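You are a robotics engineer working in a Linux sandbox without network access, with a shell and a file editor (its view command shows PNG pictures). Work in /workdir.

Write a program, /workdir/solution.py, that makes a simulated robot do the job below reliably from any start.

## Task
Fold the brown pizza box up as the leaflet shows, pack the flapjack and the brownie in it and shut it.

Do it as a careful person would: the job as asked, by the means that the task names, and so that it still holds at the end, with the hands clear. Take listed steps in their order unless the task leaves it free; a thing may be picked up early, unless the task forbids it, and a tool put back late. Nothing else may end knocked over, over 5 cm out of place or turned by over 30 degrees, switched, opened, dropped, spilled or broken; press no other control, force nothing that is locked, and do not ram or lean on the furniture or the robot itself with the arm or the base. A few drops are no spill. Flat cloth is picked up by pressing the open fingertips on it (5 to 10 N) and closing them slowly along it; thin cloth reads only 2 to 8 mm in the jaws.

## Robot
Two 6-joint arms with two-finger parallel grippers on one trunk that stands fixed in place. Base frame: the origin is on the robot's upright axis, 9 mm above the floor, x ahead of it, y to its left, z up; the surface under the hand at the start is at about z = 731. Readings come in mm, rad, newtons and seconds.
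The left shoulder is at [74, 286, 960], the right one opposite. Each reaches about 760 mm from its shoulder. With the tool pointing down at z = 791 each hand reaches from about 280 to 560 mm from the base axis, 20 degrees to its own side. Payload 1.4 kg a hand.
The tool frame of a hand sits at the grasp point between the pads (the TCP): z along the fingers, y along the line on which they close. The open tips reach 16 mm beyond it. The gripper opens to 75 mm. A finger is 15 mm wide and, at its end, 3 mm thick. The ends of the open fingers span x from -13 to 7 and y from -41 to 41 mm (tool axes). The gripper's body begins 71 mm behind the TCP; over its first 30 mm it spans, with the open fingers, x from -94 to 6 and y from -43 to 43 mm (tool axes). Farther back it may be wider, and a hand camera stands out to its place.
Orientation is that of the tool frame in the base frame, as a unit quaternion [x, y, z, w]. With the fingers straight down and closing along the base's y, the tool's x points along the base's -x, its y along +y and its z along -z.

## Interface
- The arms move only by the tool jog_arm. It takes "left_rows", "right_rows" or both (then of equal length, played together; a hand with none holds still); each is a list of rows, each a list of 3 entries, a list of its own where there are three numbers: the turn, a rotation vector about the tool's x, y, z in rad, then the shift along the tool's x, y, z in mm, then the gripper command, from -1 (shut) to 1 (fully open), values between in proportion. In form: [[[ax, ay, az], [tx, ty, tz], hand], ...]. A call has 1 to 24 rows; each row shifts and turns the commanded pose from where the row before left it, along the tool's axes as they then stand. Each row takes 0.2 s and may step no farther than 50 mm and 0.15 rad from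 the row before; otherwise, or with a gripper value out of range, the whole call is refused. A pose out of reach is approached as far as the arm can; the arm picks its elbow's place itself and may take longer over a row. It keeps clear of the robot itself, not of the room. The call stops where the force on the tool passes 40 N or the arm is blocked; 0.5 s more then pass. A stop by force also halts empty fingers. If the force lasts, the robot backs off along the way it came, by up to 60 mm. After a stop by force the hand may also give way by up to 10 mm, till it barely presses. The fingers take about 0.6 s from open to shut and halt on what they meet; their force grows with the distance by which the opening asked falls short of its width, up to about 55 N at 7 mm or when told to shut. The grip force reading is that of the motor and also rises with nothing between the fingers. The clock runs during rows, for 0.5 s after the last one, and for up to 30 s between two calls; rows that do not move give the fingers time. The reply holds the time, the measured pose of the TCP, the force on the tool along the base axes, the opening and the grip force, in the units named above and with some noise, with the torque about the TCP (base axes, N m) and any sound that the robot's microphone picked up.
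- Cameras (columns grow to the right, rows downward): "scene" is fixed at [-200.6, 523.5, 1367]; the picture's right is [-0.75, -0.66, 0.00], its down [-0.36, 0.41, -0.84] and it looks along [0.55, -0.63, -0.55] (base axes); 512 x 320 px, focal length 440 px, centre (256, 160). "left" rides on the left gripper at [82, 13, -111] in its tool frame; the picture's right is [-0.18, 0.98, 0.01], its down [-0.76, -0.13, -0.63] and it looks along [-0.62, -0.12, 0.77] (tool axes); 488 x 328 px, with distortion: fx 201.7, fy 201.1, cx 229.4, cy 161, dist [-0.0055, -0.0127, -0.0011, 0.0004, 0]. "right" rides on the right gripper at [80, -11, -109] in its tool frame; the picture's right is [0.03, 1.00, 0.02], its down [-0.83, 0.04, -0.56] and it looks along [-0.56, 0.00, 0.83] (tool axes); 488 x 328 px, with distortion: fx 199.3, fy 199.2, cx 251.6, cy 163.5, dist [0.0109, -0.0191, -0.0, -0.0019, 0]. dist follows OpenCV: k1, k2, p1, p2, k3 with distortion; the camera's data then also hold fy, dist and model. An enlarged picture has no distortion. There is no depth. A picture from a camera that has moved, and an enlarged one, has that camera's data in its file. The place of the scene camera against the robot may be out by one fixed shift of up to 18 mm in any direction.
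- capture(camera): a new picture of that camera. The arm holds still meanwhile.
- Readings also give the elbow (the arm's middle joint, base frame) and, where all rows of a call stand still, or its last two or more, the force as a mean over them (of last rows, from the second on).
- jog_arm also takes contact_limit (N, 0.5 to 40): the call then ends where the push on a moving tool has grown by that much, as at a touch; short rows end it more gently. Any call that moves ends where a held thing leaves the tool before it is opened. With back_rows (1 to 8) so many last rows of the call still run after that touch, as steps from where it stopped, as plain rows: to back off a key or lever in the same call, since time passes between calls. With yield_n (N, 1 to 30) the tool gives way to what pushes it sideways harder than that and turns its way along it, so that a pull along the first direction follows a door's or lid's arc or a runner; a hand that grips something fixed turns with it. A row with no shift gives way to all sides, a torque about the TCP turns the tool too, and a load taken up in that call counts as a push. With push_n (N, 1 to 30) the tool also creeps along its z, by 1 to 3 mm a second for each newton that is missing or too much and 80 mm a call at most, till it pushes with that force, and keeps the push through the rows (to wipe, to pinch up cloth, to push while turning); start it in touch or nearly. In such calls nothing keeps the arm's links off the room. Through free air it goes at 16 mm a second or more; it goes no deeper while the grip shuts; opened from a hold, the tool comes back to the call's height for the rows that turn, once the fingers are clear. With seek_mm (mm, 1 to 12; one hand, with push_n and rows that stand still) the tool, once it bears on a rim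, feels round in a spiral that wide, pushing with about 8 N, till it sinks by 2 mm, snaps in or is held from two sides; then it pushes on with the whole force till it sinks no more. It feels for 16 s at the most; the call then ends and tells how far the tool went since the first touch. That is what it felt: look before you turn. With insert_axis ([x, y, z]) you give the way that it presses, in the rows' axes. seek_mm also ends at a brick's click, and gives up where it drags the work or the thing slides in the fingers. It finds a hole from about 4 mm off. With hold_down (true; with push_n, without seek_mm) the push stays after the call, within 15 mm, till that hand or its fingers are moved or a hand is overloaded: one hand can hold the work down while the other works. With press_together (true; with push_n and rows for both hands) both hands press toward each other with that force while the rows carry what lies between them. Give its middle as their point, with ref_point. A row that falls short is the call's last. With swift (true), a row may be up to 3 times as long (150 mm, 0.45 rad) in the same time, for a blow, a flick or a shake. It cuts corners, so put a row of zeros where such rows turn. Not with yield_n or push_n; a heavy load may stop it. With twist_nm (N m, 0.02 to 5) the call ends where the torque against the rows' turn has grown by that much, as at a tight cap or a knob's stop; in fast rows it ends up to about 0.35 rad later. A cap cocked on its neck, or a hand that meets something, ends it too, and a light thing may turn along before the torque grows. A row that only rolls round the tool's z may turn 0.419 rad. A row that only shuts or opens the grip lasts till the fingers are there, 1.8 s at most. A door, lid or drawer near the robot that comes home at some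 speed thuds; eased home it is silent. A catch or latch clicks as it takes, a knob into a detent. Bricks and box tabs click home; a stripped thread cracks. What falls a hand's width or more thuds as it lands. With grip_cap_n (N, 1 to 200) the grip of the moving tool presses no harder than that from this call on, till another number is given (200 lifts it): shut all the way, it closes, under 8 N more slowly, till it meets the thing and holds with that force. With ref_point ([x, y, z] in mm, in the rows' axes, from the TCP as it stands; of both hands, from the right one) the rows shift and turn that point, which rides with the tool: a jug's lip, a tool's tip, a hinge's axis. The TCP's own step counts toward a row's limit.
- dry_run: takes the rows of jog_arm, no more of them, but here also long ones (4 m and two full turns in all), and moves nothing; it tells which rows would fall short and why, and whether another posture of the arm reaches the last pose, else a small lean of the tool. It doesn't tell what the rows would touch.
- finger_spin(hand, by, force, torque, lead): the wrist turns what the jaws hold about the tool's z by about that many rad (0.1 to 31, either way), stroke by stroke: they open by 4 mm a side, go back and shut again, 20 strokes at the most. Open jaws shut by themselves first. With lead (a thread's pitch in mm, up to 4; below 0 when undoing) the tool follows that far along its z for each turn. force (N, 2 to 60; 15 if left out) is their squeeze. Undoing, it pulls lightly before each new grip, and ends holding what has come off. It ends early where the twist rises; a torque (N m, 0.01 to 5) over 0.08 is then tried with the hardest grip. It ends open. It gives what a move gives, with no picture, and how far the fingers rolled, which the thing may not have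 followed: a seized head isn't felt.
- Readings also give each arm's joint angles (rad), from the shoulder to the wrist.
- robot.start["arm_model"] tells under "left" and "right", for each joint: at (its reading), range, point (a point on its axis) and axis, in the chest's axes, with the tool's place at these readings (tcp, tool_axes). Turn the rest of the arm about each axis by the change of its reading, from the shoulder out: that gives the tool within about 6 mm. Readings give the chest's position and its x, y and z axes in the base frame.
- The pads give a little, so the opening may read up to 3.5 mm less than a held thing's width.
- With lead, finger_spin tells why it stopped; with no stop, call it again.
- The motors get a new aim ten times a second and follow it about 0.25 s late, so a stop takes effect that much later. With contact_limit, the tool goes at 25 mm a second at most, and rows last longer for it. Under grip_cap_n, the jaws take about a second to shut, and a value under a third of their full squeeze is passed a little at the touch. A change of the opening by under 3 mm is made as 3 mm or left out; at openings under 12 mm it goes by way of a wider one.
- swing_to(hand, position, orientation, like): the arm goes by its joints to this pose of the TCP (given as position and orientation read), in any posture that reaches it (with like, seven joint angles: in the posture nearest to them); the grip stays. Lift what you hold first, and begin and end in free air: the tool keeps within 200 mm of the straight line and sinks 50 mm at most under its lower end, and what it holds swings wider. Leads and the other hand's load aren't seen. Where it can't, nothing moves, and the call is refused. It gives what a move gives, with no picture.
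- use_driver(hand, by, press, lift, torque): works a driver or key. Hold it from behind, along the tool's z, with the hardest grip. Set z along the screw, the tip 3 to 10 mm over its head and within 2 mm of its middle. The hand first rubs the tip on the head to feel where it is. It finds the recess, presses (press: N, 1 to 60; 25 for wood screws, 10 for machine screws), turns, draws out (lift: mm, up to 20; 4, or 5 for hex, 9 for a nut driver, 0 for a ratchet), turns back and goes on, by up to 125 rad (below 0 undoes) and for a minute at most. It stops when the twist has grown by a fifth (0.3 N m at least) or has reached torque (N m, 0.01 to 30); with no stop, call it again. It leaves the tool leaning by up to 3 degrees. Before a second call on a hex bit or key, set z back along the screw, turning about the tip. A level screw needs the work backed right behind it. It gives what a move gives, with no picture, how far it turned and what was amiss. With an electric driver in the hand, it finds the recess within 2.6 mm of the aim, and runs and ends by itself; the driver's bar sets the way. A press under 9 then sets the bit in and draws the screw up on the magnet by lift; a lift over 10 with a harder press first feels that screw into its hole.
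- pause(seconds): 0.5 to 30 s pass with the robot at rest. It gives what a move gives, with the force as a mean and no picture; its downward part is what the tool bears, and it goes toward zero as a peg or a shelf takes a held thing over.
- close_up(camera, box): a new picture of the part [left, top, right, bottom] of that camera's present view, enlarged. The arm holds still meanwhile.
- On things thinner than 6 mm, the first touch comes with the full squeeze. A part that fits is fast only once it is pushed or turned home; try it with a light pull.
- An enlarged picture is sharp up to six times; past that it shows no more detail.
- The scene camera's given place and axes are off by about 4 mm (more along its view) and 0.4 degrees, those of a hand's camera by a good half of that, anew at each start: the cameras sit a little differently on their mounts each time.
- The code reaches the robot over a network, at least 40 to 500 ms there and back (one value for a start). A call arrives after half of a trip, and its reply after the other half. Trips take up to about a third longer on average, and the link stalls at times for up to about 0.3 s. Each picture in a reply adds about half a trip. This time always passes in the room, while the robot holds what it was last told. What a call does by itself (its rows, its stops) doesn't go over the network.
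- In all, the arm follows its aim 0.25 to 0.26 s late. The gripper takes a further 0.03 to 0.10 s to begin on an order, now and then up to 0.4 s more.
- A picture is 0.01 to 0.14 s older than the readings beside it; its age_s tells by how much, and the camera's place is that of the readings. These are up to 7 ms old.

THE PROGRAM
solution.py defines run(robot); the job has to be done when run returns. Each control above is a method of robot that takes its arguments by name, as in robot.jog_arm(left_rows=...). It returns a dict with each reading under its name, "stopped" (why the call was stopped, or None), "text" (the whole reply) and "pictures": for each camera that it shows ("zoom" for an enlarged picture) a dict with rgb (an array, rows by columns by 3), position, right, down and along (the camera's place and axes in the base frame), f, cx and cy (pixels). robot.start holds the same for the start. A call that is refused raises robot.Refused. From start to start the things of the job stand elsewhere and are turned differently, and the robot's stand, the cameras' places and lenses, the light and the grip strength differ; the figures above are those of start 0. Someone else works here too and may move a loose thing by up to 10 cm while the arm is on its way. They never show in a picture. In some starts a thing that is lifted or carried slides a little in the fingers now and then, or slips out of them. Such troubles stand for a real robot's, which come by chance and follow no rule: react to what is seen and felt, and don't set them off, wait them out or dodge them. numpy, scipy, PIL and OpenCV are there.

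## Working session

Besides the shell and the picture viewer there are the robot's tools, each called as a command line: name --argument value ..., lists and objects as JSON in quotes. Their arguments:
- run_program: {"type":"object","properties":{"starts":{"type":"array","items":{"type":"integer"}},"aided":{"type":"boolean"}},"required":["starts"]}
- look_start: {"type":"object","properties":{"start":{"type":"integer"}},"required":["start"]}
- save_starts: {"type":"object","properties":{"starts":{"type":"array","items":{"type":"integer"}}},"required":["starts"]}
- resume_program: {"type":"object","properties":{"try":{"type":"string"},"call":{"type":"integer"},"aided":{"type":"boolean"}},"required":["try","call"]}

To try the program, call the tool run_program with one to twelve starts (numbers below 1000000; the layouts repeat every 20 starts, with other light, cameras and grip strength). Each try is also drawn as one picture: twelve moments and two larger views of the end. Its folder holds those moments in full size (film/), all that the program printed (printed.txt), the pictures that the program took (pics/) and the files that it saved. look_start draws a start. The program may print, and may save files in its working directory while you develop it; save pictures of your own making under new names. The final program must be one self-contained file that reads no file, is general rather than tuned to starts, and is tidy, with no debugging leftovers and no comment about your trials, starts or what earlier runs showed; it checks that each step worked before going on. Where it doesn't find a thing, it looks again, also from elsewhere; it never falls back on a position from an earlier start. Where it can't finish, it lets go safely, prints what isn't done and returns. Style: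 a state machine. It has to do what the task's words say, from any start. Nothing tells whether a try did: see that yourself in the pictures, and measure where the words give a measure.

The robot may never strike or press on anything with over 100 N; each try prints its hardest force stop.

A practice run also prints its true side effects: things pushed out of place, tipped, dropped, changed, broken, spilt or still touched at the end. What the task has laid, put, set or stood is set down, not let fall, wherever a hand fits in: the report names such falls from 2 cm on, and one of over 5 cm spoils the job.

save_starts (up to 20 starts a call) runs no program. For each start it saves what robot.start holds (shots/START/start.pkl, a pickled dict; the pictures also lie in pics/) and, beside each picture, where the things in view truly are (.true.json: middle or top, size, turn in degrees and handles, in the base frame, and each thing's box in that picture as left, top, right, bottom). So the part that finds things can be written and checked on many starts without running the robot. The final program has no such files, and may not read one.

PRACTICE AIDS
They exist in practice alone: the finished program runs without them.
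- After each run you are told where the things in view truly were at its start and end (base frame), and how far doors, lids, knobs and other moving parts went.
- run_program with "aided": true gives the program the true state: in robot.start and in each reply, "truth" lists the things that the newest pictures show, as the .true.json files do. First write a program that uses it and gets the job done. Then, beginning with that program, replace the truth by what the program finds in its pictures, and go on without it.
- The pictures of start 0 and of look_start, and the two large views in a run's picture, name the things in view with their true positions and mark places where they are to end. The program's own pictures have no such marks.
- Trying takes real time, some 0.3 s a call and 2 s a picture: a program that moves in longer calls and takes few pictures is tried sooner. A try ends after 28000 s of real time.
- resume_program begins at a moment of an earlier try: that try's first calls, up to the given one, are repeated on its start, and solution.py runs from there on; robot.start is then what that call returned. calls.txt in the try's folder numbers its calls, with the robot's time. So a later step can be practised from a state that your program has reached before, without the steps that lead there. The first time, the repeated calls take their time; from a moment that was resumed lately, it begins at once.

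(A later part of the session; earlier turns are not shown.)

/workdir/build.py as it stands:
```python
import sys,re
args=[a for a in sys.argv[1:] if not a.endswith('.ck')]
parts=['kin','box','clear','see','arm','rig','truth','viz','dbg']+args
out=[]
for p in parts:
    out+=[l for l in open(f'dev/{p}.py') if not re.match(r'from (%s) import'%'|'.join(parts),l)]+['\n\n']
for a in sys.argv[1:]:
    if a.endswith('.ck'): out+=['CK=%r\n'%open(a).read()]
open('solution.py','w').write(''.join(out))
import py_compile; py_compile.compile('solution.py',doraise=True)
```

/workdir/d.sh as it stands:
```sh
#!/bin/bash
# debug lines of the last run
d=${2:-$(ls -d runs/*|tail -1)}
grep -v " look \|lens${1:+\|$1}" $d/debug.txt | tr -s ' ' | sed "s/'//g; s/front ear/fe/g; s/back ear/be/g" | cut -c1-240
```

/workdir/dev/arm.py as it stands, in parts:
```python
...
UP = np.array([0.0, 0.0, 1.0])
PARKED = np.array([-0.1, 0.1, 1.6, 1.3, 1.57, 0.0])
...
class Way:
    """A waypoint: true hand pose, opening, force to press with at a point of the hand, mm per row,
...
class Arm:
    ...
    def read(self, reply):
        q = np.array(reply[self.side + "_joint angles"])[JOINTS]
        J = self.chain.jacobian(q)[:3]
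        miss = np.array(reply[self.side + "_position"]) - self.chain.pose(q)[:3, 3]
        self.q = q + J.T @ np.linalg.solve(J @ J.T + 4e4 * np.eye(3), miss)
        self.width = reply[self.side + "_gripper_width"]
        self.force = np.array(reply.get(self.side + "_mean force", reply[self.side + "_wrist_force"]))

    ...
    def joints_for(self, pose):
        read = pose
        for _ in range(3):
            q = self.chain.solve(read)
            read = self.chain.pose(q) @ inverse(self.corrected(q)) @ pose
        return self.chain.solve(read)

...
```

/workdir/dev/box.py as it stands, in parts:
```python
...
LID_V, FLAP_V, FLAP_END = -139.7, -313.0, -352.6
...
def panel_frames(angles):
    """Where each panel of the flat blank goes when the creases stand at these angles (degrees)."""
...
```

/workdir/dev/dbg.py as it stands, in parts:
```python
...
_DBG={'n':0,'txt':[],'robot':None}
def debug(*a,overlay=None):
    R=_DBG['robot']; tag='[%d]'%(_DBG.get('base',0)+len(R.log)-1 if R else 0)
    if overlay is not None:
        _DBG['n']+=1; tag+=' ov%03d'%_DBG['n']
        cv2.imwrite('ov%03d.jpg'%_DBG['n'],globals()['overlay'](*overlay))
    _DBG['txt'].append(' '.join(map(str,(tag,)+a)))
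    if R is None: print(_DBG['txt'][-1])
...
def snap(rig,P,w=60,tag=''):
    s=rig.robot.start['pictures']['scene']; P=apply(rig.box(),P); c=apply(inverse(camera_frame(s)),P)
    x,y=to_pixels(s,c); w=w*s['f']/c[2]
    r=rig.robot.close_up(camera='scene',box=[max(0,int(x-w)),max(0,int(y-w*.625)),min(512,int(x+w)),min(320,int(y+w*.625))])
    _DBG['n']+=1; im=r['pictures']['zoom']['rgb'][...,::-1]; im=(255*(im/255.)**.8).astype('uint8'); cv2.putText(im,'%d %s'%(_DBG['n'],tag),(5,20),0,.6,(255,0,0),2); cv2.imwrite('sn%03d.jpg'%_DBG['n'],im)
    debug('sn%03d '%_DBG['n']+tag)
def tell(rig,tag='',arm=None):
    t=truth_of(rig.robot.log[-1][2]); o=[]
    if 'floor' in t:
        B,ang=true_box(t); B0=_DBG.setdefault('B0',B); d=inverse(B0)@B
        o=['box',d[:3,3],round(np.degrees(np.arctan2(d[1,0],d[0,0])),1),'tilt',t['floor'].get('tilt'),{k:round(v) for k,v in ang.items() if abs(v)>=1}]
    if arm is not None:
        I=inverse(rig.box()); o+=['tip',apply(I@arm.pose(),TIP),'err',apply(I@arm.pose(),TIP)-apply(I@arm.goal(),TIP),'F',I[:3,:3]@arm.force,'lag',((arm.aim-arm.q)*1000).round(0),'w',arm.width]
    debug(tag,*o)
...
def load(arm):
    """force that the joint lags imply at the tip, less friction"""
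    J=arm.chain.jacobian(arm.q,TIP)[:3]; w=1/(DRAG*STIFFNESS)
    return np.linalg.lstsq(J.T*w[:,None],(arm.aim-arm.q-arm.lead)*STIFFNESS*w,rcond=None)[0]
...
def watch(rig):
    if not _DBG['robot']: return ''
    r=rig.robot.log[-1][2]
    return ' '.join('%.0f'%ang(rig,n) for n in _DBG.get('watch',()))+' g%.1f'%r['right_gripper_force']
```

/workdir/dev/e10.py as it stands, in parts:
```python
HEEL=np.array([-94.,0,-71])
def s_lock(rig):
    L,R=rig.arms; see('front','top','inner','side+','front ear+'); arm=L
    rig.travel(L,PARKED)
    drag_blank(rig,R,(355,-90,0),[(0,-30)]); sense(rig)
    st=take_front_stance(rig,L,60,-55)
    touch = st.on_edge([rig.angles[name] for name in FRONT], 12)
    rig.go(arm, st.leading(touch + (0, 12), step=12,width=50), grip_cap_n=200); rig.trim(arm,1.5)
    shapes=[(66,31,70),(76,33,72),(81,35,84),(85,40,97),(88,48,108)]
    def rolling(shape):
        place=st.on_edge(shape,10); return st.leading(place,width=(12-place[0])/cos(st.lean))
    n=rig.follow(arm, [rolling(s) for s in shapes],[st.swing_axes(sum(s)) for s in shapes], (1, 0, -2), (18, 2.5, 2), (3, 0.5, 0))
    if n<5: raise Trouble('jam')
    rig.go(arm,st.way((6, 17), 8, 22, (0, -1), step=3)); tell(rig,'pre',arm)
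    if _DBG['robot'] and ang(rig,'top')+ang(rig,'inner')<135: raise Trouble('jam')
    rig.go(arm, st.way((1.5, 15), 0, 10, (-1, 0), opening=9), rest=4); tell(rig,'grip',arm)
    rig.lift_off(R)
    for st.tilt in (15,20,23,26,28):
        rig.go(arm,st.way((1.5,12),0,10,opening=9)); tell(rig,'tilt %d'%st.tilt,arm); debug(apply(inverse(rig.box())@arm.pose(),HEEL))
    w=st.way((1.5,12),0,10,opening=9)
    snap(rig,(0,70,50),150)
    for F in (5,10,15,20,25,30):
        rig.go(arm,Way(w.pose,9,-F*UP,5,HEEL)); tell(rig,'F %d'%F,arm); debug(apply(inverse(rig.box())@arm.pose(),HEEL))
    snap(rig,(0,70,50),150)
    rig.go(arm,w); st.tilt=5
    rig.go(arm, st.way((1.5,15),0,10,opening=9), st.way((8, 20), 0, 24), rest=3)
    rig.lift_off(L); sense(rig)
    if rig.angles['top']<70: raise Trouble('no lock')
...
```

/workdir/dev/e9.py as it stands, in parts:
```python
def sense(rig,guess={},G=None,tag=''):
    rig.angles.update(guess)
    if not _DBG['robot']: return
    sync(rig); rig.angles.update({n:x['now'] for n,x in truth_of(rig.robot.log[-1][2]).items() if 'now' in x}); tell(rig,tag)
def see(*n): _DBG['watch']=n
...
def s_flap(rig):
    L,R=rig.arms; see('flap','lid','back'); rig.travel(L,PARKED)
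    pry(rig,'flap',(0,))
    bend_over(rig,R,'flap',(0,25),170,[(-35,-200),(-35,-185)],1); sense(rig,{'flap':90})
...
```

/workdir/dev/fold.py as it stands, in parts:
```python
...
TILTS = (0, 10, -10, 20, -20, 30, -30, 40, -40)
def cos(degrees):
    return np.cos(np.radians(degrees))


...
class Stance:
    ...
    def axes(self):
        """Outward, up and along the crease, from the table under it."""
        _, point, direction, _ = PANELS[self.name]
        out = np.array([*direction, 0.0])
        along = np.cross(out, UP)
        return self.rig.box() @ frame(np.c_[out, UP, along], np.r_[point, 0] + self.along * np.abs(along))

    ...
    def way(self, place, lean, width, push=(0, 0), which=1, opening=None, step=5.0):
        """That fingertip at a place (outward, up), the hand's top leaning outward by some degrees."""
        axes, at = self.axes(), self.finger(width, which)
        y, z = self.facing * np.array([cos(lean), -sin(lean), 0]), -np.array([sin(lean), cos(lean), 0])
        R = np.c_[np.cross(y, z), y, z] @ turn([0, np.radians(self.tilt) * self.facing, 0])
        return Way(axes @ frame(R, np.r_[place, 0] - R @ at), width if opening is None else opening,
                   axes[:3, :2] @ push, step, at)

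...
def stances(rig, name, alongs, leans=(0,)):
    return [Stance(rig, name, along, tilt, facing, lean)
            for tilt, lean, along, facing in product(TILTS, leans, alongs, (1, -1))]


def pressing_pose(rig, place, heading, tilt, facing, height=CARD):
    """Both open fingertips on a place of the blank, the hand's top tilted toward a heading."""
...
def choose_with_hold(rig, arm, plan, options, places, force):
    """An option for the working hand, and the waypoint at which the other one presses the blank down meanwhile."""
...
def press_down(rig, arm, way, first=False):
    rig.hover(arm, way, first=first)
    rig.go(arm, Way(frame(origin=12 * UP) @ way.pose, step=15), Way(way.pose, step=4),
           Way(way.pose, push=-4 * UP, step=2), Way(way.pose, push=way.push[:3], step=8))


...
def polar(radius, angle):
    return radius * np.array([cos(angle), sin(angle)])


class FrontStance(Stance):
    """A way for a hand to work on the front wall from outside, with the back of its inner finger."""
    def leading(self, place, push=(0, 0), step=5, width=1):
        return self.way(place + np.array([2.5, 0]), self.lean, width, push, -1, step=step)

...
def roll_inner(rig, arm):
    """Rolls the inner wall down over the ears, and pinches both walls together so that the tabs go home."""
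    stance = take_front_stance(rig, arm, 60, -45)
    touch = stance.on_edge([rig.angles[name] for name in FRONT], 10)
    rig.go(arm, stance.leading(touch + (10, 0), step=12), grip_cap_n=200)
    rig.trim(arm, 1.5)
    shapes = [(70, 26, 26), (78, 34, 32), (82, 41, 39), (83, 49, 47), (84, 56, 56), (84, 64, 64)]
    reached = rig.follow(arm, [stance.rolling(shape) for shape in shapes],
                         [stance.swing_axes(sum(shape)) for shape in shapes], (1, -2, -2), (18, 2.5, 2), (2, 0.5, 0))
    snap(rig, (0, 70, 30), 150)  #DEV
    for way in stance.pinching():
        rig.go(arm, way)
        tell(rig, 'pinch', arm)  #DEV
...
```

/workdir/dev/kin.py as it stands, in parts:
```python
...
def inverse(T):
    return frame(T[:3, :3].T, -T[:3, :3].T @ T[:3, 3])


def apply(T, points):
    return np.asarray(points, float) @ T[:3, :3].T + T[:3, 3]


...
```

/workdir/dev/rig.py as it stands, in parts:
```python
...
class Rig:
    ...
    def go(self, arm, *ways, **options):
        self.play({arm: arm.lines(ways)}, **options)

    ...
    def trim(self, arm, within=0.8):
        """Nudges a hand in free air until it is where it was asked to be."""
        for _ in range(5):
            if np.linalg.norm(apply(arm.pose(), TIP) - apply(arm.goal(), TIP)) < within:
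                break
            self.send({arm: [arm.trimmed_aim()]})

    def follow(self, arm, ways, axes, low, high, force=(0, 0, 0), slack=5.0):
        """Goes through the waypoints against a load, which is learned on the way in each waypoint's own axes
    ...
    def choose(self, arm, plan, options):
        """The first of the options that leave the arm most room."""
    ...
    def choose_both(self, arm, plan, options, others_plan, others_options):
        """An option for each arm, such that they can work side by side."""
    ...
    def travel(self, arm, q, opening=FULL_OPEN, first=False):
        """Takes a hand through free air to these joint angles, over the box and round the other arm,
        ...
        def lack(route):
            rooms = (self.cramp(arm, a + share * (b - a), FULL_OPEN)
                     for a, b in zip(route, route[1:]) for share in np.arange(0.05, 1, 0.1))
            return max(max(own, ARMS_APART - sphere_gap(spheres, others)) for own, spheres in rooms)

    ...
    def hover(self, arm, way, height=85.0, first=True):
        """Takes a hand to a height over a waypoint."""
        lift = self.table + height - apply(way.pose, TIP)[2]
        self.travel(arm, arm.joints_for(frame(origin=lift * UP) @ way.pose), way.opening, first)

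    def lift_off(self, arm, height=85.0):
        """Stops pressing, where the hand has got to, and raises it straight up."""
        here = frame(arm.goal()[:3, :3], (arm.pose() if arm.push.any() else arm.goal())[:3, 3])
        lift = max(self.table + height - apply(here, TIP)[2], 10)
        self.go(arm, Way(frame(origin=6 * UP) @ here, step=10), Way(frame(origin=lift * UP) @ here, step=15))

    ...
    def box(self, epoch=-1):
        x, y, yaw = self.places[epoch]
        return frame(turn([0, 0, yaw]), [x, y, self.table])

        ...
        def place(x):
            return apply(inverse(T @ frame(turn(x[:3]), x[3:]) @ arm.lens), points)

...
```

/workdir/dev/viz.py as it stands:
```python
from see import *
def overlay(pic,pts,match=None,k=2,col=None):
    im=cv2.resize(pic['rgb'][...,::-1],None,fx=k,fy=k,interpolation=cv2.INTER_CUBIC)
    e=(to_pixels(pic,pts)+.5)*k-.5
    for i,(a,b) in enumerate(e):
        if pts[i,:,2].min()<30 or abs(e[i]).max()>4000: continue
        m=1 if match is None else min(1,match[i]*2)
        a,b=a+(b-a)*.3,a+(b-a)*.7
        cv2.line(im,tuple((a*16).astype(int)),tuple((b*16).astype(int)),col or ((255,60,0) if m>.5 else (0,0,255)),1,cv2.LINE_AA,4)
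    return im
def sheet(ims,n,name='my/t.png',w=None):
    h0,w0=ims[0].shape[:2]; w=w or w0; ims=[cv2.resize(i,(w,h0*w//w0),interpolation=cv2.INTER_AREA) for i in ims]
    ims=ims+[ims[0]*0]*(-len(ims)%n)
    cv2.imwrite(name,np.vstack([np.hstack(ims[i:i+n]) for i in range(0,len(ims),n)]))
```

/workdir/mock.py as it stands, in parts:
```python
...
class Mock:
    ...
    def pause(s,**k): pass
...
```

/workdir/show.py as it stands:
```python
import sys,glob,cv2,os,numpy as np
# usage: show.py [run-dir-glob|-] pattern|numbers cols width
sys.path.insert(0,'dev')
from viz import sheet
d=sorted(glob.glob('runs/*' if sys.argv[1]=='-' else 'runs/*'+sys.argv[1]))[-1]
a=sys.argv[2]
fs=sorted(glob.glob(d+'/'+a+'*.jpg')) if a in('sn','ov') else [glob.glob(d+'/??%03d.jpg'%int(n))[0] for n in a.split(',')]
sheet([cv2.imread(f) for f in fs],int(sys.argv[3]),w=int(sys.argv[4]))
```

resume_program --try "036_start9" --call 266 --aided true

```text
start 9: the program ran to its end; ended at 696 s after 40 calls; force stops 0; side effects: bake box inner is still touched; bake box back is still touched; picture: runs/042_start9/film.png
truly, at the start (base frame, mm): brown pizza box middle [367.0, -165.0, 742.0], turned 173.0 degrees; flapjack middle [423.0, 169.0, 761.0], turned 75.0 degrees; brown pizza box inside top [367.0, -167.0, 744.0], turned 173.0 degrees; brownie middle [338.0, 215.0, 761.0], turned -106.0 degrees; brown pizza box right side middle [257.0, -151.0, 742.0], turned to 0.0 degrees (shut 90.0, open 0.0); brown pizza box right front ear middle [272.0, -35.0, 742.0], turned to -0.0 degrees (shut 90.0, open 0.0); brown pizza box front wall middle [382.0, -50.0, 742.0], turned to -0.0 degrees (shut 90.0, open 0.0); brown pizza box right back ear middle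 [243.0, -265.0, 742.0], turned to 0.0 degrees (shut 90.0, open 0.0); brown pizza box back wall middle [353.0, -280.0, 742.0], turned to -0.0 degrees (shut 90.0, open 0.0); brown pizza box wall top middle [385.0, -23.0, 742.0], turned to -0.0 degrees (shut 90.0, open 0.0); brown pizza box inner wall middle [388.0, 4.0, 742.0], turned to 0.0 degrees (shut 90.0, open 0.0); brown pizza box left side middle [477.0, -179.0, 742.0], turned to 0.0 degrees (shut 90.0, open 0.0); brown pizza box left front ear middle [492.0, -62.0, 742.0], turned to -0.0 degrees (shut 90.0, open 0.0); brown pizza box left back ear middle [462.0, -293.0, 742.0], turned to 0.0 degrees (shut 90.0, open 0.0); brown pizza box right lid wing middle [239.0, -380.0, 742.0], turned to 0.0 degrees (shut 90.0, open 0.0); brown pizza box lid middle [339.0, -389.0, 742.0], turned to 0.0 degrees (shut 90.0, open 0.0)
truly, at the end (base frame, mm): brown pizza box middle [361.0, -105.0, 742.0], turned -180.0 degrees; flapjack middle [423.0, 169.0, 761.0], turned 75.0 degrees; brown pizza box inside top [361.0, -106.0, 744.0], turned -180.0 degrees; brownie middle [338.0, 215.0, 761.0], turned -106.0 degrees; brown pizza box back wall middle [362.0, -220.0, 742.0], turned to -0.0 degrees (shut 90.0, open 0.0); brown pizza box right front ear middle [298.0, -34.0, 766.0], turned to 125.9 degrees (shut 90.0, open 0.0); brown pizza box wall top middle [360.0, -16.0, 794.0], turned to 31.4 degrees (shut 90.0, open 0.0); brown pizza box inner wall middle [361.0, -40.0, 789.0], turned to 74.3 degrees (shut 90.0, open 0.0); brown pizza box front wall middle [360.0, -13.0, 767.0], turned to 91.0 degrees (shut 90.0, open 0.0); brown pizza box right back ear middle [302.0, -200.0, 766.0], turned to 75.1 degrees (shut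 90.0, open 0.0); brown pizza box left back ear middle [421.0, -197.0, 765.0], turned to 80.7 degrees (shut 90.0, open 0.0); brown pizza box right side middle [275.0, -105.0, 767.0], turned to 91.4 degrees (shut 90.0, open 0.0); brown pizza box lid middle [363.0, -331.0, 743.0], turned to 0.1 degrees (shut 90.0, open 0.0); brown pizza box left front ear middle [423.0, -34.0, 766.0], turned to 128.4 degrees (shut 90.0, open 0.0); brown pizza box right lid wing middle [262.0, -335.0, 743.0], turned to 0.0 degrees (shut 90.0, open 0.0); brown pizza box left lid wing middle [463.0, -333.0, 743.0], turned to 0.0 degrees (shut 90.0, open 0.0)
truly, parts that move: brown pizza box right side turns from 90 (shut) to 0 (open) degrees: 0 at the start, 0 to 91.4 on the way, 91.4 at the end; brown pizza box right front ear turns from 90 (shut) to 0 (open) degrees: -0 at the start, -0 to 127 on the way, 125.9 at the end; brown pizza box front wall turns from 90 (shut) to 0 (open) degrees: -0 at the start, -0 to 91.7 on the way, 91 at the end; brown pizza box right back ear turns from 90 (shut) to 0 (open) degrees: 0 at the start, 0 to 75.2 on the way, 75.1 at the end; brown pizza box back wall turns from 90 (shut) to 0 (open) degrees: -0 at the start, -0 to -0 on the way, -0 at the end; brown pizza box wall top turns from 90 (shut) to 0 (open) degrees: -0 at the start, -0 to 31.4 on the way, 31.4 at the end; brown pizza box inner wall turns from 90 (shut) to 0 (open) degrees: 0 at the start, 0 to 74.3 on the way, 74.3 at the end; brown pizza box left side turns from 90 (shut) to 0 (open) degrees: 0 at the start, 0 to 75.5 on the way, 75.4 at the end
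```

```bash
cd /workdir; ./d.sh 'choose' | sed 's/be.: [0-9]*,* *//g' | head -60
```

```text
[267] sn001 
[267] box [-0.1 16.6 0.7] 5.3 tilt 0 {inner: 70, top: 30, front: 58, fe+: 81, fe-: 82, side-: 76, side+: 76}
[273] box [-13.9 59. 0.7] 7.6 tilt 0 {side-: 76, side+: 75, inner: 69, fe-: 82, front: 57, fe+: 81, top: 30}
[284] follow 0 [3. 0.5 0. ] [-2.1 -7.4 6.8] 64 30 70 nan 90 g0.1
[285] follow 1 [2.4 0. 0.7] [ 0.1 -2.4 6.7] 78 30 68 nan 108 g0.0
[286] follow 2 [2.4 0. 1.3] [7.4 1.5 5.4] 88 30 68 nan 122 g0.0
[287] follow 2 [3.2 0.4 1.8] [6.9 1.7 5.3] 88 30 68 nan 123 g0.0
[288] follow 2 [4. 0.8 2. ] [6.7 1.7 5.2] 88 30 68 nan 123 g0.0
[289] follow 2 [4.8 1.2 2. ] [6.2 1.9 4.8] 88 30 68 nan 124 g0.0
[290] follow 2 [5.5 1.7 2. ] [6. 1.8 4.9] 88 30 68 nan 124 g0.0
[291] follow 2 [6.2 2.1 2. ] [5.9 2. 5.1] 88 30 68 nan 124 g0.1
[292] follow 2 [6.8 2.5 2. ] [5.6 1.8 5. ] 88 30 69 nan 124 g0.0
[293] follow 2 [7.5 2.5 2. ] [5.2 1.7 5.2] 89 30 69 nan 124 g0.0
[294] follow 2 [8.1 2.5 2. ] [4.6 1.7 5. ] 89 30 69 nan 124 g0.1
[295] follow 3 [8.6 2.5 2. ] [14.1 -4.5 5.4] 91 30 70 nan 128 g0.0
[296] follow 3 [9.9 0.2 2. ] [14. -3.4 5. ] 92 30 70 nan 129 g0.1
[297] follow 3 [11.2 0. 2. ] [12.8 -3.3 5.6] 92 31 70 nan 130 g0.1
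[298] follow 3 [12.4 0. 2. ] [11.5 -3.5 6.3] 92 31 70 nan 130 g0.0
[299] follow 3 [13.5 0. 2. ] [10.1 -3.3 7.1] 92 31 70 nan 130 g0.1
[300] follow 3 [14.4 0. 2. ] [ 8.9 -3.4 7.8] 92 31 71 nan 130 g0.0
[301] follow 3 [15.2 0. 2. ] [ 8.5 -3.3 7.9] 92 31 72 nan 130 g0.1
[302] follow 3 [16. 0. 2.] [ 7.8 -3.3 8.1] 92 31 72 nan 130 g0.1
[303] follow 3 [16.8 0. 2. ] [ 7.2 -3.1 8. ] 92 31 73 nan 130 g0.0
[304] follow 3 [17.4 0. 2. ] [ 6.7 -3. 8.3] 92 31 73 nan 130 g0.1
[305] follow 3 [18. 0. 2.] [ 6.2 -3.1 8.3] 91 31 74 nan 129 g0.0
[305] ! jam
[306] sn002 
```

```bash
cd /workdir
python3 - <<'E'
p='dev/e10.py'; s=open(p).read()
s=s.replace("FRONT], 12)","FRONT], 10)").replace("touch + (0, 12), step=12,width=50","touch + (10, 0), step=12")
s=s.replace("shapes=[(66,31,70),(76,33,72),(81,35,84),(85,40,97),(88,48,108)]","shapes=[(70,26,26),(78,33,35),(81,39,46),(82,44,58),(83,46,74),(85,48,89),(88,52,104)]").replace("n<5","n<7")
s=s.replace("width=(12-place[0])/cos(st.lean)","width=max(1,(12-place[0])/cos(st.lean))").replace("[0]*6","[0]*5")
open(p,'w').write(s)
E
python3 build.py fold e9 e10 runs/033_start9/s_front.ck; python3 mock.py 9
```

```text
[0] ! choose right ((0, -30), -65, 0, 1) 0.1
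[0] ! choose left (('front', -55, 0, 1, 24), ((0, -125), -90, 0, 1)) 0.3 3 77
[0] ! no lock
9 ok 46.6 s
```

resume_program --try "033_start9" --call 226 --aided true

```text
start 9: the program ran to its end; ended at 1045 s after 210 calls; force stops 0; side effects: none; picture: runs/043_start9/film.png
truly, at the start (base frame, mm): brown pizza box middle [367.0, -165.0, 742.0], turned 173.0 degrees; flapjack middle [423.0, 169.0, 761.0], turned 75.0 degrees; brown pizza box inside top [367.0, -167.0, 744.0], turned 173.0 degrees; brownie middle [338.0, 215.0, 761.0], turned -106.0 degrees; brown pizza box right side middle [257.0, -151.0, 742.0], turned to 0.0 degrees (shut 90.0, open 0.0); brown pizza box right front ear middle [272.0, -35.0, 742.0], turned to -0.0 degrees (shut 90.0, open 0.0); brown pizza box front wall middle [382.0, -50.0, 742.0], turned to -0.0 degrees (shut 90.0, open 0.0); brown pizza box right back ear middle [243.0, -265.0, 742.0], turned to 0.0 degrees (shut 90.0, open 0.0); brown pizza box back wall middle [353.0, -280.0, 742.0], turned to -0.0 degrees (shut 90.0, open 0.0); brown pizza box wall top middle [385.0, -23.0, 742.0], turned to -0.0 degrees (shut 90.0, open 0.0); brown pizza box inner wall middle [388.0, 4.0, 742.0], turned to 0.0 degrees (shut 90.0, open 0.0); brown pizza box left side middle [477.0, -179.0, 742.0], turned to 0.0 degrees (shut 90.0, open 0.0); brown pizza box left front ear middle [492.0, -62.0, 742.0], turned to -0.0 degrees (shut 90.0, open 0.0); brown pizza box left back ear middle [462.0, -293.0, 742.0], turned to 0.0 degrees (shut 90.0, open 0.0); brown pizza box right lid wing middle [239.0, -380.0, 742.0], turned to 0.0 degrees (shut 90.0, open 0.0); brown pizza box lid middle [339.0, -389.0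, 742.0], turned to 0.0 degrees (shut 90.0, open 0.0)
truly, at the end (base frame, mm): brown pizza box middle [357.0, -96.0, 743.0], turned 177.0 degrees; flapjack middle [423.0, 169.0, 761.0], turned 75.0 degrees; brown pizza box inside top [357.0, -97.0, 744.0], turned 177.0 degrees; brownie middle [338.0, 215.0, 761.0], turned -106.0 degrees; brown pizza box lid flap middle [343.0, -403.0, 762.0], turned to 103.6 degrees (shut 90.0, open 0.0); brown pizza box right lid wing middle [265.0, -321.0, 761.0], turned to 91.2 degrees (shut 90.0, open 0.0); brown pizza box right back ear middle [292.0, -188.0, 767.0], turned to 75.1 degrees (shut 90.0, open 0.0); brown pizza box lid middle [347.0, -322.0, 742.0], turned to 0.0 degrees (shut 90.0, open 0.0); brown pizza box back wall middle [352.0, -211.0, 743.0], turned to -0.0 degrees (shut 90.0, open 0.0); brown pizza box left lid wing middle [428.0, -328.0, 761.0], turned to 91.0 degrees (shut 90.0, open 0.0); brown pizza box left back ear middle [413.0, -191.0, 767.0], turned to 80.7 degrees (shut 90.0, open 0.0); brown pizza box right side middle [270.0, -92.0, 767.0], turned to 89.1 degrees (shut 90.0, open 0.0); brown pizza box left side middle [444.0, -99.0, 767.0], turned to 89.0 degrees (shut 90.0, open 0.0); brown pizza box wall top middle [361.0, -7.0, 791.0], turned to 86.9 degrees (shut 90.0, open 0.0); brown pizza box inner wall middle [361.0, -11.0, 767.0], turned to 92.2 degrees (shut 90.0, open 0.0); brown pizza box right front ear middle [303.0, -5.0, 767.0], turned to 89.6 degrees (shut 90.0, open 0.0)
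truly, parts that move: brown pizza box right side turns from 90 (shut) to 0 (open) degrees: 0 at the start, 0 to 89.4 on the way, 89.1 at the end; brown pizza box right front ear turns from 90 (shut) to 0 (open) degrees: -0 at the start, -0 to 111.7 on the way, 89.6 at the end; brown pizza box front wall turns from 90 (shut) to 0 (open) degrees: -0 at the start, -0 to 94 on the way, 89.4 at the end; brown pizza box right back ear turns from 90 (shut) to 0 (open) degrees: 0 at the start, 0 to 75.2 on the way, 75.1 at the end; brown pizza box back wall turns from 90 (shut) to 0 (open) degrees: -0 at the start, -0.2 to 1.3 on the way, -0 at the end; brown pizza box wall top turns from 90 (shut) to 0 (open) degrees: -0 at the start, -0 to 88.6 on the way, 86.9 at the end; brown pizza box inner wall turns from 90 (shut) to 0 (open) degrees: 0 at the start, 0 to 120.6 on the way, 92.2 at the end; brown pizza box left side turns from 90 (shut) to 0 (open) degrees: 0 at the start, 0 to 89.2 on the way, 89 at the end
```

```bash
cd /workdir; ./d.sh 'choose' | sed 's/be.: [0-9]*,* *//g' | head -70
```

```text
[227] sn001 
[227] box [-1.9 7. 0.5] 5.8 tilt 0 {inner: 20, top: 24, front: 63, fe+: 81, fe-: 82, side-: 73, side+: 72}
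[232] box [-15.6 63.9 0.6] 6.5 tilt 0 {side-: 73, side+: 72, inner: 20, fe-: 82, fe+: 81, front: 56, top: 24}
[240] follow 0 [3. 0.5 0. ] [-2. -1.6 1.3] 74 24 20 nan 84 g0.1
[241] follow 1 [2.3 0.3 0.1] [-0.4 -2.9 0.6] 81 32 26 nan 87 g0.1
[242] follow 2 [2.1 0. 0.2] [ 2.5 1.4 -0.2] 88 35 30 nan 100 g0.1
[243] follow 3 [2.8 0.2 0.2] [ 7.2 5.4 -1.5] 94 37 34 nan 111 g0.0
[244] follow 3 [3.9 1.1 0. ] [ 6.6 5.3 -1.1] 94 38 34 nan 111 g0.1
[245] follow 3 [ 4.9 1.9 -0.1] [ 5.7 5. -1.2] 94 38 35 nan 111 g0.1
[246] follow 3 [ 5.8 2.5 -0.2] [4.5 4.9 0.1] 94 38 37 nan 111 g0.1
[247] follow 4 [ 6.5 2.5 -0.2] [14.1 2.3 0.7] 94 39 41 nan 113 g0.0
[248] follow 4 [ 8. 2.5 -0.1] [12.4 2.3 1.1] 94 39 43 nan 113 g0.0
[249] follow 4 [ 9.4 2.5 -0. ] [10.1 2.4 1.1] 93 39 48 nan 113 g0.1
[250] follow 4 [10.5 2.5 0.1] [8.5 2.4 1.2] 93 39 51 nan 113 g0.1
[251] follow 4 [11.4 2.5 0.2] [7.1 2.2 1.6] 93 39 52 nan 113 g0.1
[252] follow 4 [12.2 2.5 0.3] [6.2 2.1 1.8] 93 39 53 nan 113 g0.0
[253] follow 4 [12.9 2.5 0.5] [4.5 1.8 2.8] 92 39 54 nan 113 g0.1
[254] follow 5 [13.4 2.5 0.8] [12.2 -4.1 2.4] 92 39 57 nan 113 g0.1
[255] follow 5 [14.6 0.4 1. ] [11.3 -3.6 2.5] 92 39 58 nan 113 g0.0
[256] follow 5 [15.6 0. 1.2] [10.5 -3.4 2.8] 92 39 60 nan 112 g0.1
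[257] follow 5 [16.6 0. 1.5] [ 9. -3.5 2.5] 91 38 63 nan 112 g0.0
[258] follow 5 [17.5 0. 1.7] [-22.9 -0.8 2.4] 89 55 107 nan 90 g0.2
[259] follow 6 [15.2 0. 2. ] [-12.6 2.3 0.4] 89 55 107 nan 90 g0.1
[260] pre box [-14.2 69.3 0.5] 5.8 tilt 0 {fe-: 90, inner: 111, front: 89, top: 49, side-: 88, fe+: 90} tip [-52. 88. 16.] err [ 3. 1.4 -2.6] F [-4.1 5.1 2.6] lag [ 9. 23. -21. 31. 14. 19.] w 21.6
[261] grip box [-14.2 69.3 0.6] 5.8 tilt 0 {fe-: 90, inner: 121, front: 90, top: 57, side-: 88, fe+: 90} tip [-52. 92.2 15.2] err [3. 4.2 0.1] F [-4.7 8.7 1.5] lag [ 12. 29. -36. 9. -10. 28.] w 9.6
[263] tilt 15 box [-11.9 61.5 0.5] 6.8 tilt 0 {fe-: 90, inner: 120, front: 90, top: 59, side-: 88, fe+: 90, side+: 88} tip [-53.3 84.9 16.3] err [ 6.5 -3. 3. ] F [-7.9 6.3 3.2] lag [ -4. 29. -8. 24. -25. -16.] w 9.4
[263] [58.2 85.6 79.2]
[264] tilt 20 box [-13.3 61.8 0.5] 6.9 tilt 0 {fe-: 90, inner: 120, front: 90, top: 59, side-: 88, fe+: 90, side+: 88} tip [-55.3 85.2 17. ] err [ 4.4 -2.8 3.3] F [-7.1 5.7 2. ] lag [ -6. 34. -16. 26. -23. -16.] w 9.4
[264] [61.4 85.4 69.7]
[265] tilt 23 box [-13.7 62.3 0.7] 6.8 tilt 0 {fe-: 90, inner: 119, front: 90, top: 59, side-: 88, fe+: 90, side+: 88} tip [-55.5 85.8 17.3] err [ 4.1 -2.2 3.3] F [-8.4 6.5 3.2] lag [ -4. 41. -31. 36. -17. -16.] w 9.4
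[265] [63.9 86.8 63.6]
[266] tilt 26 box [-13.3 62.4 3.7] 6.8 tilt 2 {fe-: 90, inner: 119, front: 90, top: 60, side-: 88, fe+: 90, side+: 88} tip [-55.3 85.4 21.7] err [ 4.2 -2.5 7.4] F [-9.5 6.2 4.5] lag [ -6. 42. -13. 14. -26. -20.] w 9.2
[266] [66.3 85.5 62. ]
[267] tilt 28 box [-12.5 62.5 6.8] 6.7 tilt 4 {fe-: 90, inner: 119, front: 90, top: 60, side-: 88, fe+: 90, side+: 88} tip [-54.5 85.6 26.2] err [ 4.9 -2.4 11.8] F [-8. 5.4 6.8] lag [ -6. 51. -11. 5. -27. -19.] w 9.2
[267] [68.3 85.6 62.6]
[268] sn002 
[269] F 5 box [-12.4 62.5 7. ] 6.6 tilt 4 {fe-: 90, inner: 119, front: 90, top: 60, side-: 88, fe+: 90, side+: 88} tip [-54.6 85.5 26.1] err [ 4.8 -2.5 11.7] F [-9. 5.3 11.1] lag [ -6. 70. 17. -19. -26. -16.] w 9.2
[269] [68.3 85.2 61.9]
[270] ! stopped in row 1 (left hand): the held thing left the tool; 
[271] F 10 box [-12.1 62.4 6.6] 6.6 tilt 4 {fe-: 90, inner: 116, front: 90, top: 64, back: 1, side-: 88, fe+: 90, side+: 88} tip [-54.4 84.8 25.6] err [ 5. -3.1 11.2] F [ 2.3 -2.7 16.2] lag [ -6. 88. 47. -43. -24. -16.] w 
[271] [68.7 84.4 60.9]
[272] F 15 box [-12.1 62.5 6.3] 6.6 tilt 4 {fe-: 90, inner: 111, front: 90, top: 69, back: 1, side-: 88, fe+: 90, side+: 88} tip [-55.2 85.2 23.8] err [ 4.2 -2.8 9.4] F [ 0.9 -1.1 19.7] lag [ -7. 116. 55. -51. -23. -12.] w
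[272] [68. 84.4 58.9]
[273] ! sound [heard: click, click]
[273] F 20 box [-12.1 62.5 5.5] 6.6 tilt 3 {fe-: 90, inner: 100, front: 90, top: 81, back: 1, side-: 89, fe+: 90, side+: 89} tip [-55.9 85.7 21.6] err [ 3.5 -2.2 7.2] F [-3.2 1.4 23.8] lag [ -7. 140. 67. -61. -21. -7.] w 9
[273] [67.4 84.3 56.4]
[274] F 25 box [-11.8 62.5 5.5] 6.7 tilt 3 {fe-: 90, inner: 99, front: 90, top: 81, back: 1, side-: 89, fe+: 90, side+: 89} tip [-57.5 86.8 17.6] err [ 1.9 -1.2 3.2] F [-0.8 0.9 28.6] lag [ -7. 156. 84. -76. -20. -5.] w 9.
[274] [66.1 84.9 51.2]
[275] F 30 box [-11.8 62.5 5.2] 6.7 tilt 3 {fe-: 90, inner: 96, front: 90, top: 85, side-: 89, fe+: 90, side+: 89} tip [-58.1 86.9 15.6] err [ 1.3 -1.1 1.2] F [-1.3 -1.9 31.8] lag [ -8. 182. 94. -84. -19. -4.] w 9.6
[275] [65.5 84.9 49.2]
[276] sn003 
[279] box [-25. 67.3 0.5] 7.1 tilt 0 {top: 87, fe-: 90, inner: 92, front: 89, side-: 89, fe+: 90, side+: 89}
[280] sn004 
[280] checkpoint s_lock call 280
[286] box [-13. 74.1 0.7] 6.8 tilt 0 {side+: 89, side-: 89, top: 87, inner: 92, front: 89, fe+: 90, fe-: 90}
[296] pry wing+ 67.4
[298] box [-14.3 74.4 0.5] 6.0 tilt 0 {wing+: 18, side+: 89, side-: 89}
[310] follow 0 [5.1 3. 0. ] [-5.2 -2.2 -1.9] 27 0 -0 g2.2
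[311] follow 1 [ 3.9 2.8 -0.2] [-3.5 -1.5 -2.1] 39 0 -0 g3.0
[312] follow 2 [ 3.3 2.7 -0.5] [ 5.8 -2. -1.7] 40 0 -0 g3.1
[313] follow 2 [ 4. 2.4 -0.7] [ 4.7 -1.6 -2.3] 42 0 -0 g2.5
[314] follow 3 [ 4.6 2.2 -1. ] [ 7.5 -1.7 -2. ] 52 0 -0 g3.1
[315] follow 3 [ 5.2 1.9 -1.2] [ 6.8 -1.6 -2.1] 53 0 -0 g3.2
[316] follow 3 [ 5.9 1.6 -1.5] [ 5. -0.8 -2.5] 56 0 -0 g2.7
[317] follow 4 [ 6.3 1.5 -1.8] [-1.3 1.2 -0.7] 83 0 -0 g3.1
[318] follow 5 [ 6.2 1.8 -1.9] [-3.1 2.1 -1.2] 104 0 -0 g2.2
[319] follow 6 [ 6. 2.4 -2. ] [-8.1 1.3 -1.8] 133 0 -0 g1.2
[320] follow 7 [ 5.3 2.7 -2. ] [-5.2 1.3 -1.3] 144 0 -0 g0.7
[321] follow 8 [ 4.7 2.9 -2. ] [-1.7 0.9 -0.2] 153 0 -0 g0.0
[322] follow 9 [ 4.5 3. -2. ] [ 0.6 -0.7 0.1] 165 0 -0 g0.1
```

```bash
cd /workdir
grep checkpoint runs/043_start9/debug.txt; tail -4 runs/043_start9/debug.txt; grep "pry \|bent" runs/043_start9/debug.txt; python3 show.py - 2,3,4,7 2 512; python3 - <<'E'
import pickle
L=pickle.load(open('/workdir/runs/043_start9/log.pkl','rb'))
for n,k,r in L:
    if 'click' in r['text']: print({a:b for a,b in r.items() if a not in('truth','pictures')}); break
E
```

```text
[280] checkpoint s_lock call 280
[326] checkpoint s_wingfar call 326
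[397] checkpoint s_wingnear call 397
[436] checkpoint s_flap call 436
[431] bent flap 172 0 -0 g0.1
[435]  box [-18.9  67.5   0.5] 4.6 tilt 0 {'flap': 104, 'wing-': 91, 'back ear-': 75, 'wing+': 91, 'back ear+': 81, 'side-': 89, 'side+': 89, 'top': 87, 'inner': 92, 'front ear-': 90}
[436] sn007 
[436] checkpoint s_flap call 436
[296] pry wing+ 67.4
[322] bent wing+ 165 0 -0 g0.1
[338] pry wing- 68.8
[347] pry wing- 66.8
[355] pry wing- 68.2
[366] pry wing- 65.8
[393] bent wing- 169 0 -0 g0.3
[408] pry flap 63.2
[431] bent flap 172 0 -0 g0.1
{'stopped': None, 'text': "time_s: 632.7\nleft_position: [312.4, -14.6, 776.9]\nleft_orientation: [0.0, 0.972, 0.0, -0.234]\nleft_wrist_force: [-3.2, 1.4, 23.8]\nleft_torque: [0.16, -3.22, -0.01]\nleft_gripper_width: 9.6\nleft_gripper_force: 5.7\nleft_joint angles: [0.709, 1.232, 0.0, 0.874, 1.403, 1.271, 0.653]\nleft_elbow: [263.9, 125.0, 1047.9]\nright_position: [361.0, -229.7, 840.4]\nright_orientation: [0.752, 0.659, -0.012, -0.006]\nright_wrist_force: [-0.7, 0.6, -3.7]\nright_torque: [0.07, -0.06, -0.02]\nright_gripper_width: 51.0\nright_gripper_force: 0.2\nright_joint angles: [0.093, 0.264, 0.0, 2.105, 0.799, 1.576, 1.794]\nright_elbow: [148.8, -292.1, 1215.2]\nleft joints allow a turn about the tool's z of: [2.793, -1.396]\nchest position: [-0.4, -0.1, 960.1]\nchest axes: [[1.0, 0.0, 0.0004], [0.0, 1.0, 0.0], [-0.0004, 0.0, 1.0]]\nheard: click, click", 'time_s': 632.7, 'left_position': [312.4, -14.6, 776.9], 'left_orientation': [0.0, 0.972, 0.0, -0.234], 'left_wrist_force': [-3.2, 1.4, 23.8], 'left_torque': [0.16, -3.22, -0.01], 'left_gripper_width': 9.6, 'left_gripper_force': 5.7, 'left_joint angles': [0.709, 1.232, 0.0, 0.874, 1.403, 1.271, 0.653], 'left_elbow': [263.9, 125.0, 1047.9], 'right_position': [361.0, -229.7, 840.4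], 'right_orientation': [0.752, 0.659, -0.012, -0.006], 'right_wrist_force': [-0.7, 0.6, -3.7], 'right_torque': [0.07, -0.06, -0.02], 'right_gripper_width': 51.0, 'right_gripper_force': 0.2, 'right_joint angles': [0.093, 0.264, 0.0, 2.105, 0.799, 1.576, 1.794], 'right_elbow': [148.8, -292.1, 1215.2], "left joints allow a turn about the tool's z of": [2.793, -1.396], 'chest position': [-0.4, -0.1, 960.1], 'chest axes': [[1.0, 0.0, 0.0004], [0.0, 1.0, 0.0], [-0.0004, 0.0, 1.0]], 'heard': 'click, click'}
```

View /workdir/my/t.png

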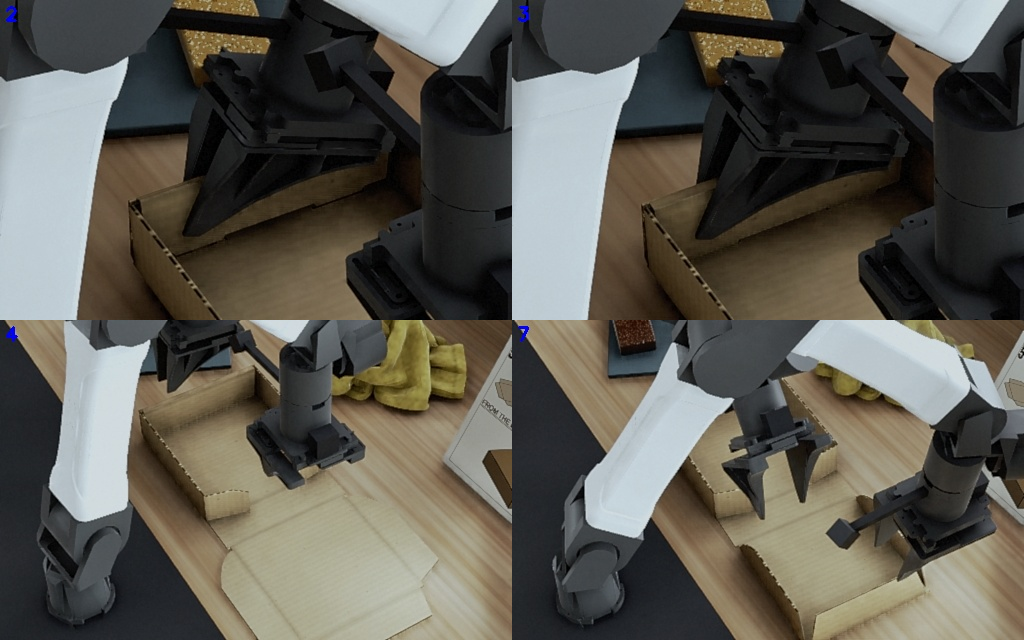

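```bash
cd /workdir; cat > dev/e11.py <<'E'
def lid_point(st,back,lid,v,z=0.0,panel='lid'):
    T=inverse(st.axes())@st.rig.box()@panel_frames({**st.rig.angles,'back':back,'lid':lid})[panel]
    return apply(T,(0,v,z))[:2]
def s_lift(rig):
    L,R=rig.arms; see('back','lid','flap','wing+','wing-'); arm=R
    def at(s,a,w=1,dz=0): 
        lean=90-rig.angles['flap']-0.6*a
        return s.way(lid_point(s,a,a/4,FLAP_END+14,1.5,'flap')+polar(w/2,-lean)+polar(dz,90-lean),lean,w,step=8)
    st,hold=choose_with_hold(rig,R,lambda s:[at(s,0,24,55),at(s,0),at(s,32)],stances(rig,'back',(0,)),[(0,20),(0,-10)],12)
    rig.travel(L,PARKED)
    rig.hover(R,at(st,0,24,30)); press_down(rig,L,hold)
    rig.go(R,at(st,0,24,30),at(st,0,24),grip_cap_n=200); rig.trim(R,1.5); rig.go(R,at(st,0),rest=3); tell(rig,'grip',R)
    rig.go(R,*[at(st,a) for a in (8,16,24,32)]); tell(rig,'up',R)
    rig.go(R,at(st,22),at(st,12),at(st,12,24),at(st,12,24,35)); sense(rig,{'back':14})
def s_back(rig):
    L,R=rig.arms; see('back','lid','flap','back ear+','back ear-'); arm=R
    corner=lambda s:lid_point(s,rig.angles['back'],rig.angles['lid'],FLAP_V-1.5,1.5)
    st=rig.choose(R,lambda s:[s.leading(corner(s)+(12,60)),s.leading(corner(s)-(0,20)),s.leading(polar(200,100))],[FrontStance(rig,'back',0,t,f,l) for l in (20,10) for t in TILTS for f in (1,-1)])
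    c=corner(st); bite=polar(20,90-st.lean); begin=np.degrees(np.arctan2(c[1],c[0]))
    rig.travel(R,R.joints_for(st.leading(c+(15,60)).pose),1)
    rig.go(R,st.leading(c-bite+(12,0),step=12)); rig.trim(R,2)
    angles=np.linspace(begin,102,8)
    rig.follow(R,[st.leading(polar(222,a)-bite if a<70 else polar(200,a),step=8) for a in angles],map(st.swing_axes,angles),(0,0,-2),(4,2.5,2),(1,2,0))
    tell(rig,'top',R); snap(rig,(0,-60,80),300)
    rig.go(R,*[st.leading(polar(205,a),step=12) for a in (85,70)],st.leading(polar(215,55),step=12),st.leading(polar(250,50),step=12))
    rig.lift_off(L); sense(rig,{'back':48,'lid':5})
def s_shut(rig):
    L,R=rig.arms; see('back','lid','flap','wing+','wing-'); arm=R
    corner=lambda s:lid_point(s,rig.angles['back'],rig.angles['lid'],FLAP_V-1.5,1.5)
    def on_lid(s,a,push=(0,0)):
        return s.way(lid_point(s,90,a,FLAP_V+25)+(2.5*cos(a),0),s.lean*(1-a/90),1,push,step=8)
    def ridge(o): return [Way(pressing_pose(rig,*o,51),50,-10*UP),Way(pressing_pose(rig,*o,85),50)]
    st,o=rig.choose_both(R,lambda s:[s.leading(corner(s)+(12,-20)),on_lid(s,10),on_lid(s,50)],[FrontStance(rig,'back',0,t,f,l) for l in (20,10) for t in TILTS for f in (1,-1)],ridge,[((0,89),90,t,f) for t in (15,30,40) for f in (1,-1)])
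    press_down(rig,L,ridge(o)[0]); tell(rig,'hold',L)
    c=corner(st); bite=polar(20,90-st.lean)
    rig.travel(R,R.joints_for(st.leading(c-bite+(25,0)).pose),1)
    rig.go(R,st.leading(c-bite,step=8),st.leading(polar(200,70),step=8),st.leading(polar(198,88),step=8)); tell(rig,'',R)
    for a in (10,20,30,40,50):
        rig.go(R,on_lid(st,a)); debug(a,watch(rig))
    rig.lift_off(L); rig.travel(L,PARKED); snap(rig,(0,0,50),220)
    for a in (60,68,74,78,82,86,90):
        rig.go(R,on_lid(st,a)); debug(a,watch(rig))
    for F in (4,8,14,20):
        rig.go(R,on_lid(st,90,(0,-F))); tell(rig,'F %d'%F,R)
    snap(rig,(0,0,50),220)
    rig.lift_off(R,200); sense(rig)
    if _DBG['robot']: rig.robot.pause(seconds=10); sense(rig)
STEPS=[0]*9+[s_lift,s_back,s_shut]
E
sed -i "s/if 'sound' in reply\['text'\] or 'click' in reply\['text'\]: debug.*/if reply.get('heard'): debug('! sound', reply['heard'])  #DEV/" dev/rig.py
python3 build.py fold e9 e11 runs/043_start9/s_flap.ck; python3 mock.py 9
```

```text
[0] ! choose right (('back', 0, 0, -1, 0), ((0, 20), 40, 0, -1)) 0.3 5 45
[0] ! choose right None 15.0
[0] ! the right hand has no room to work
9 ok 24.400000000000002 s
```

```bash
cd /workdir; WHY=1 python3 mock.py 9 | grep "'back', 0, .*, [12]0)" | head -20
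```

```text
[0] ! choose right (('back', 0, 0, -1, 0), ((0, 20), 40, 0, -1)) 0.3 5 45
('back', 0, 0, 1, 20) [  85.  -71.  -86. -164.    0.]
('back', 0, 0, -1, 20) 0.05555555555555555 1.0873278722148072
('back', 0, 10, 1, 20) [  85.  -60.  -74. -150.    0.]
('back', 0, 10, -1, 20) 0.16666666666666666 3.5250642624314565
('back', 0, -10, 1, 20) [  86.  -85.  -97. -165.    0.]
('back', 0, -10, -1, 20) 0.2777777777777778 -0.7508451698482119
('back', 0, 20, 1, 20) [  85.  -44.  -63. -134.    0.]
('back', 0, 20, -1, 20) 0.3888888888888889 3.7127805185714564
('back', 0, -20, 1, 20) [  89. -105.  -98. -163.    0.]
('back', 0, -20, -1, 20) [  18. -143.  -62. -134.    0.]
('back', 0, 30, 1, 20) [  88.  -27.  -51. -116.    0.]
('back', 0, 30, -1, 20) 7.9732861869015 0.3331567541435234
('back', 0, -30, 1, 20) [  93. -126.  -88. -158.    0.]
('back', 0, -30, -1, 20) [  43. -144.  -51. -116.    0.]
('back', 0, 40, 1, 20) [ 93. -17. -39. -97.   0.]
('back', 0, 40, -1, 20) [-46.  18.  -9. -46.   0.]
('back', 0, -40, 1, 20) [  97. -142.  -77. -133.    0.]
('back', 0, -40, -1, 20) [  69. -145.  -39.  -96.    0.]
('back', 0, 0, 1, 10) [  98.  -73.  -82. -174.    0.]
```

```bash
cd /workdir; python3 - <<'E'
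p='dev/e11.py'; s=open(p).read()
s=s.replace("at(s,0),at(s,32)],stances(rig,'back',(0,)),[(0,20),(0,-10)],12)","at(s,0),at(s,32),s.way(polar(200,102),20,1)],stances(rig,'back',(0,)),[(0,20),(0,45)],12)")
open(p,'w').write(s)
E
python3 build.py fold e9 e11 runs/043_start9/s_flap.ck; python3 mock.py 9
```

```text
[0] ! choose right (('back', 0, 0, -1, 0), ((0, 20), 90, 30, -1)) 0.9 5 30
[0] ! choose right ('back', 0, 0, -1, 20) 0.1
[0] ! choose right (('back', 0, 0, -1, 20), ((0, 89), 90, 40, -1)) 1.7 12 3
[0] ! travel right 21.267190734405087 [ -22. -140.  -68. -220.   18.]
close: hands 252 trunk 219 margin 0.08 ['try: STEPS[i](rig)']
9 ok 77.4 s
```

```bash
cd /workdir; sed -i 's/a + share \* (b - a), FULL_OPEN)/a + share * (b - a), opening)/' dev/rig.py; python3 build.py fold e9 e11 runs/043_start9/s_flap.ck; python3 mock.py 9
```

```text
[0] ! choose right (('back', 0, 0, -1, 0), ((0, 20), 90, 30, -1)) 0.9 5 30
[0] ! choose right ('back', 0, 0, -1, 20) 0.1
[0] ! choose right (('back', 0, 0, -1, 20), ((0, 89), 90, 40, -1)) 1.7 12 3
close: hands 252 trunk 219 margin 0.08 ['try: STEPS[i](rig)']
9 ok 73.2 s
```

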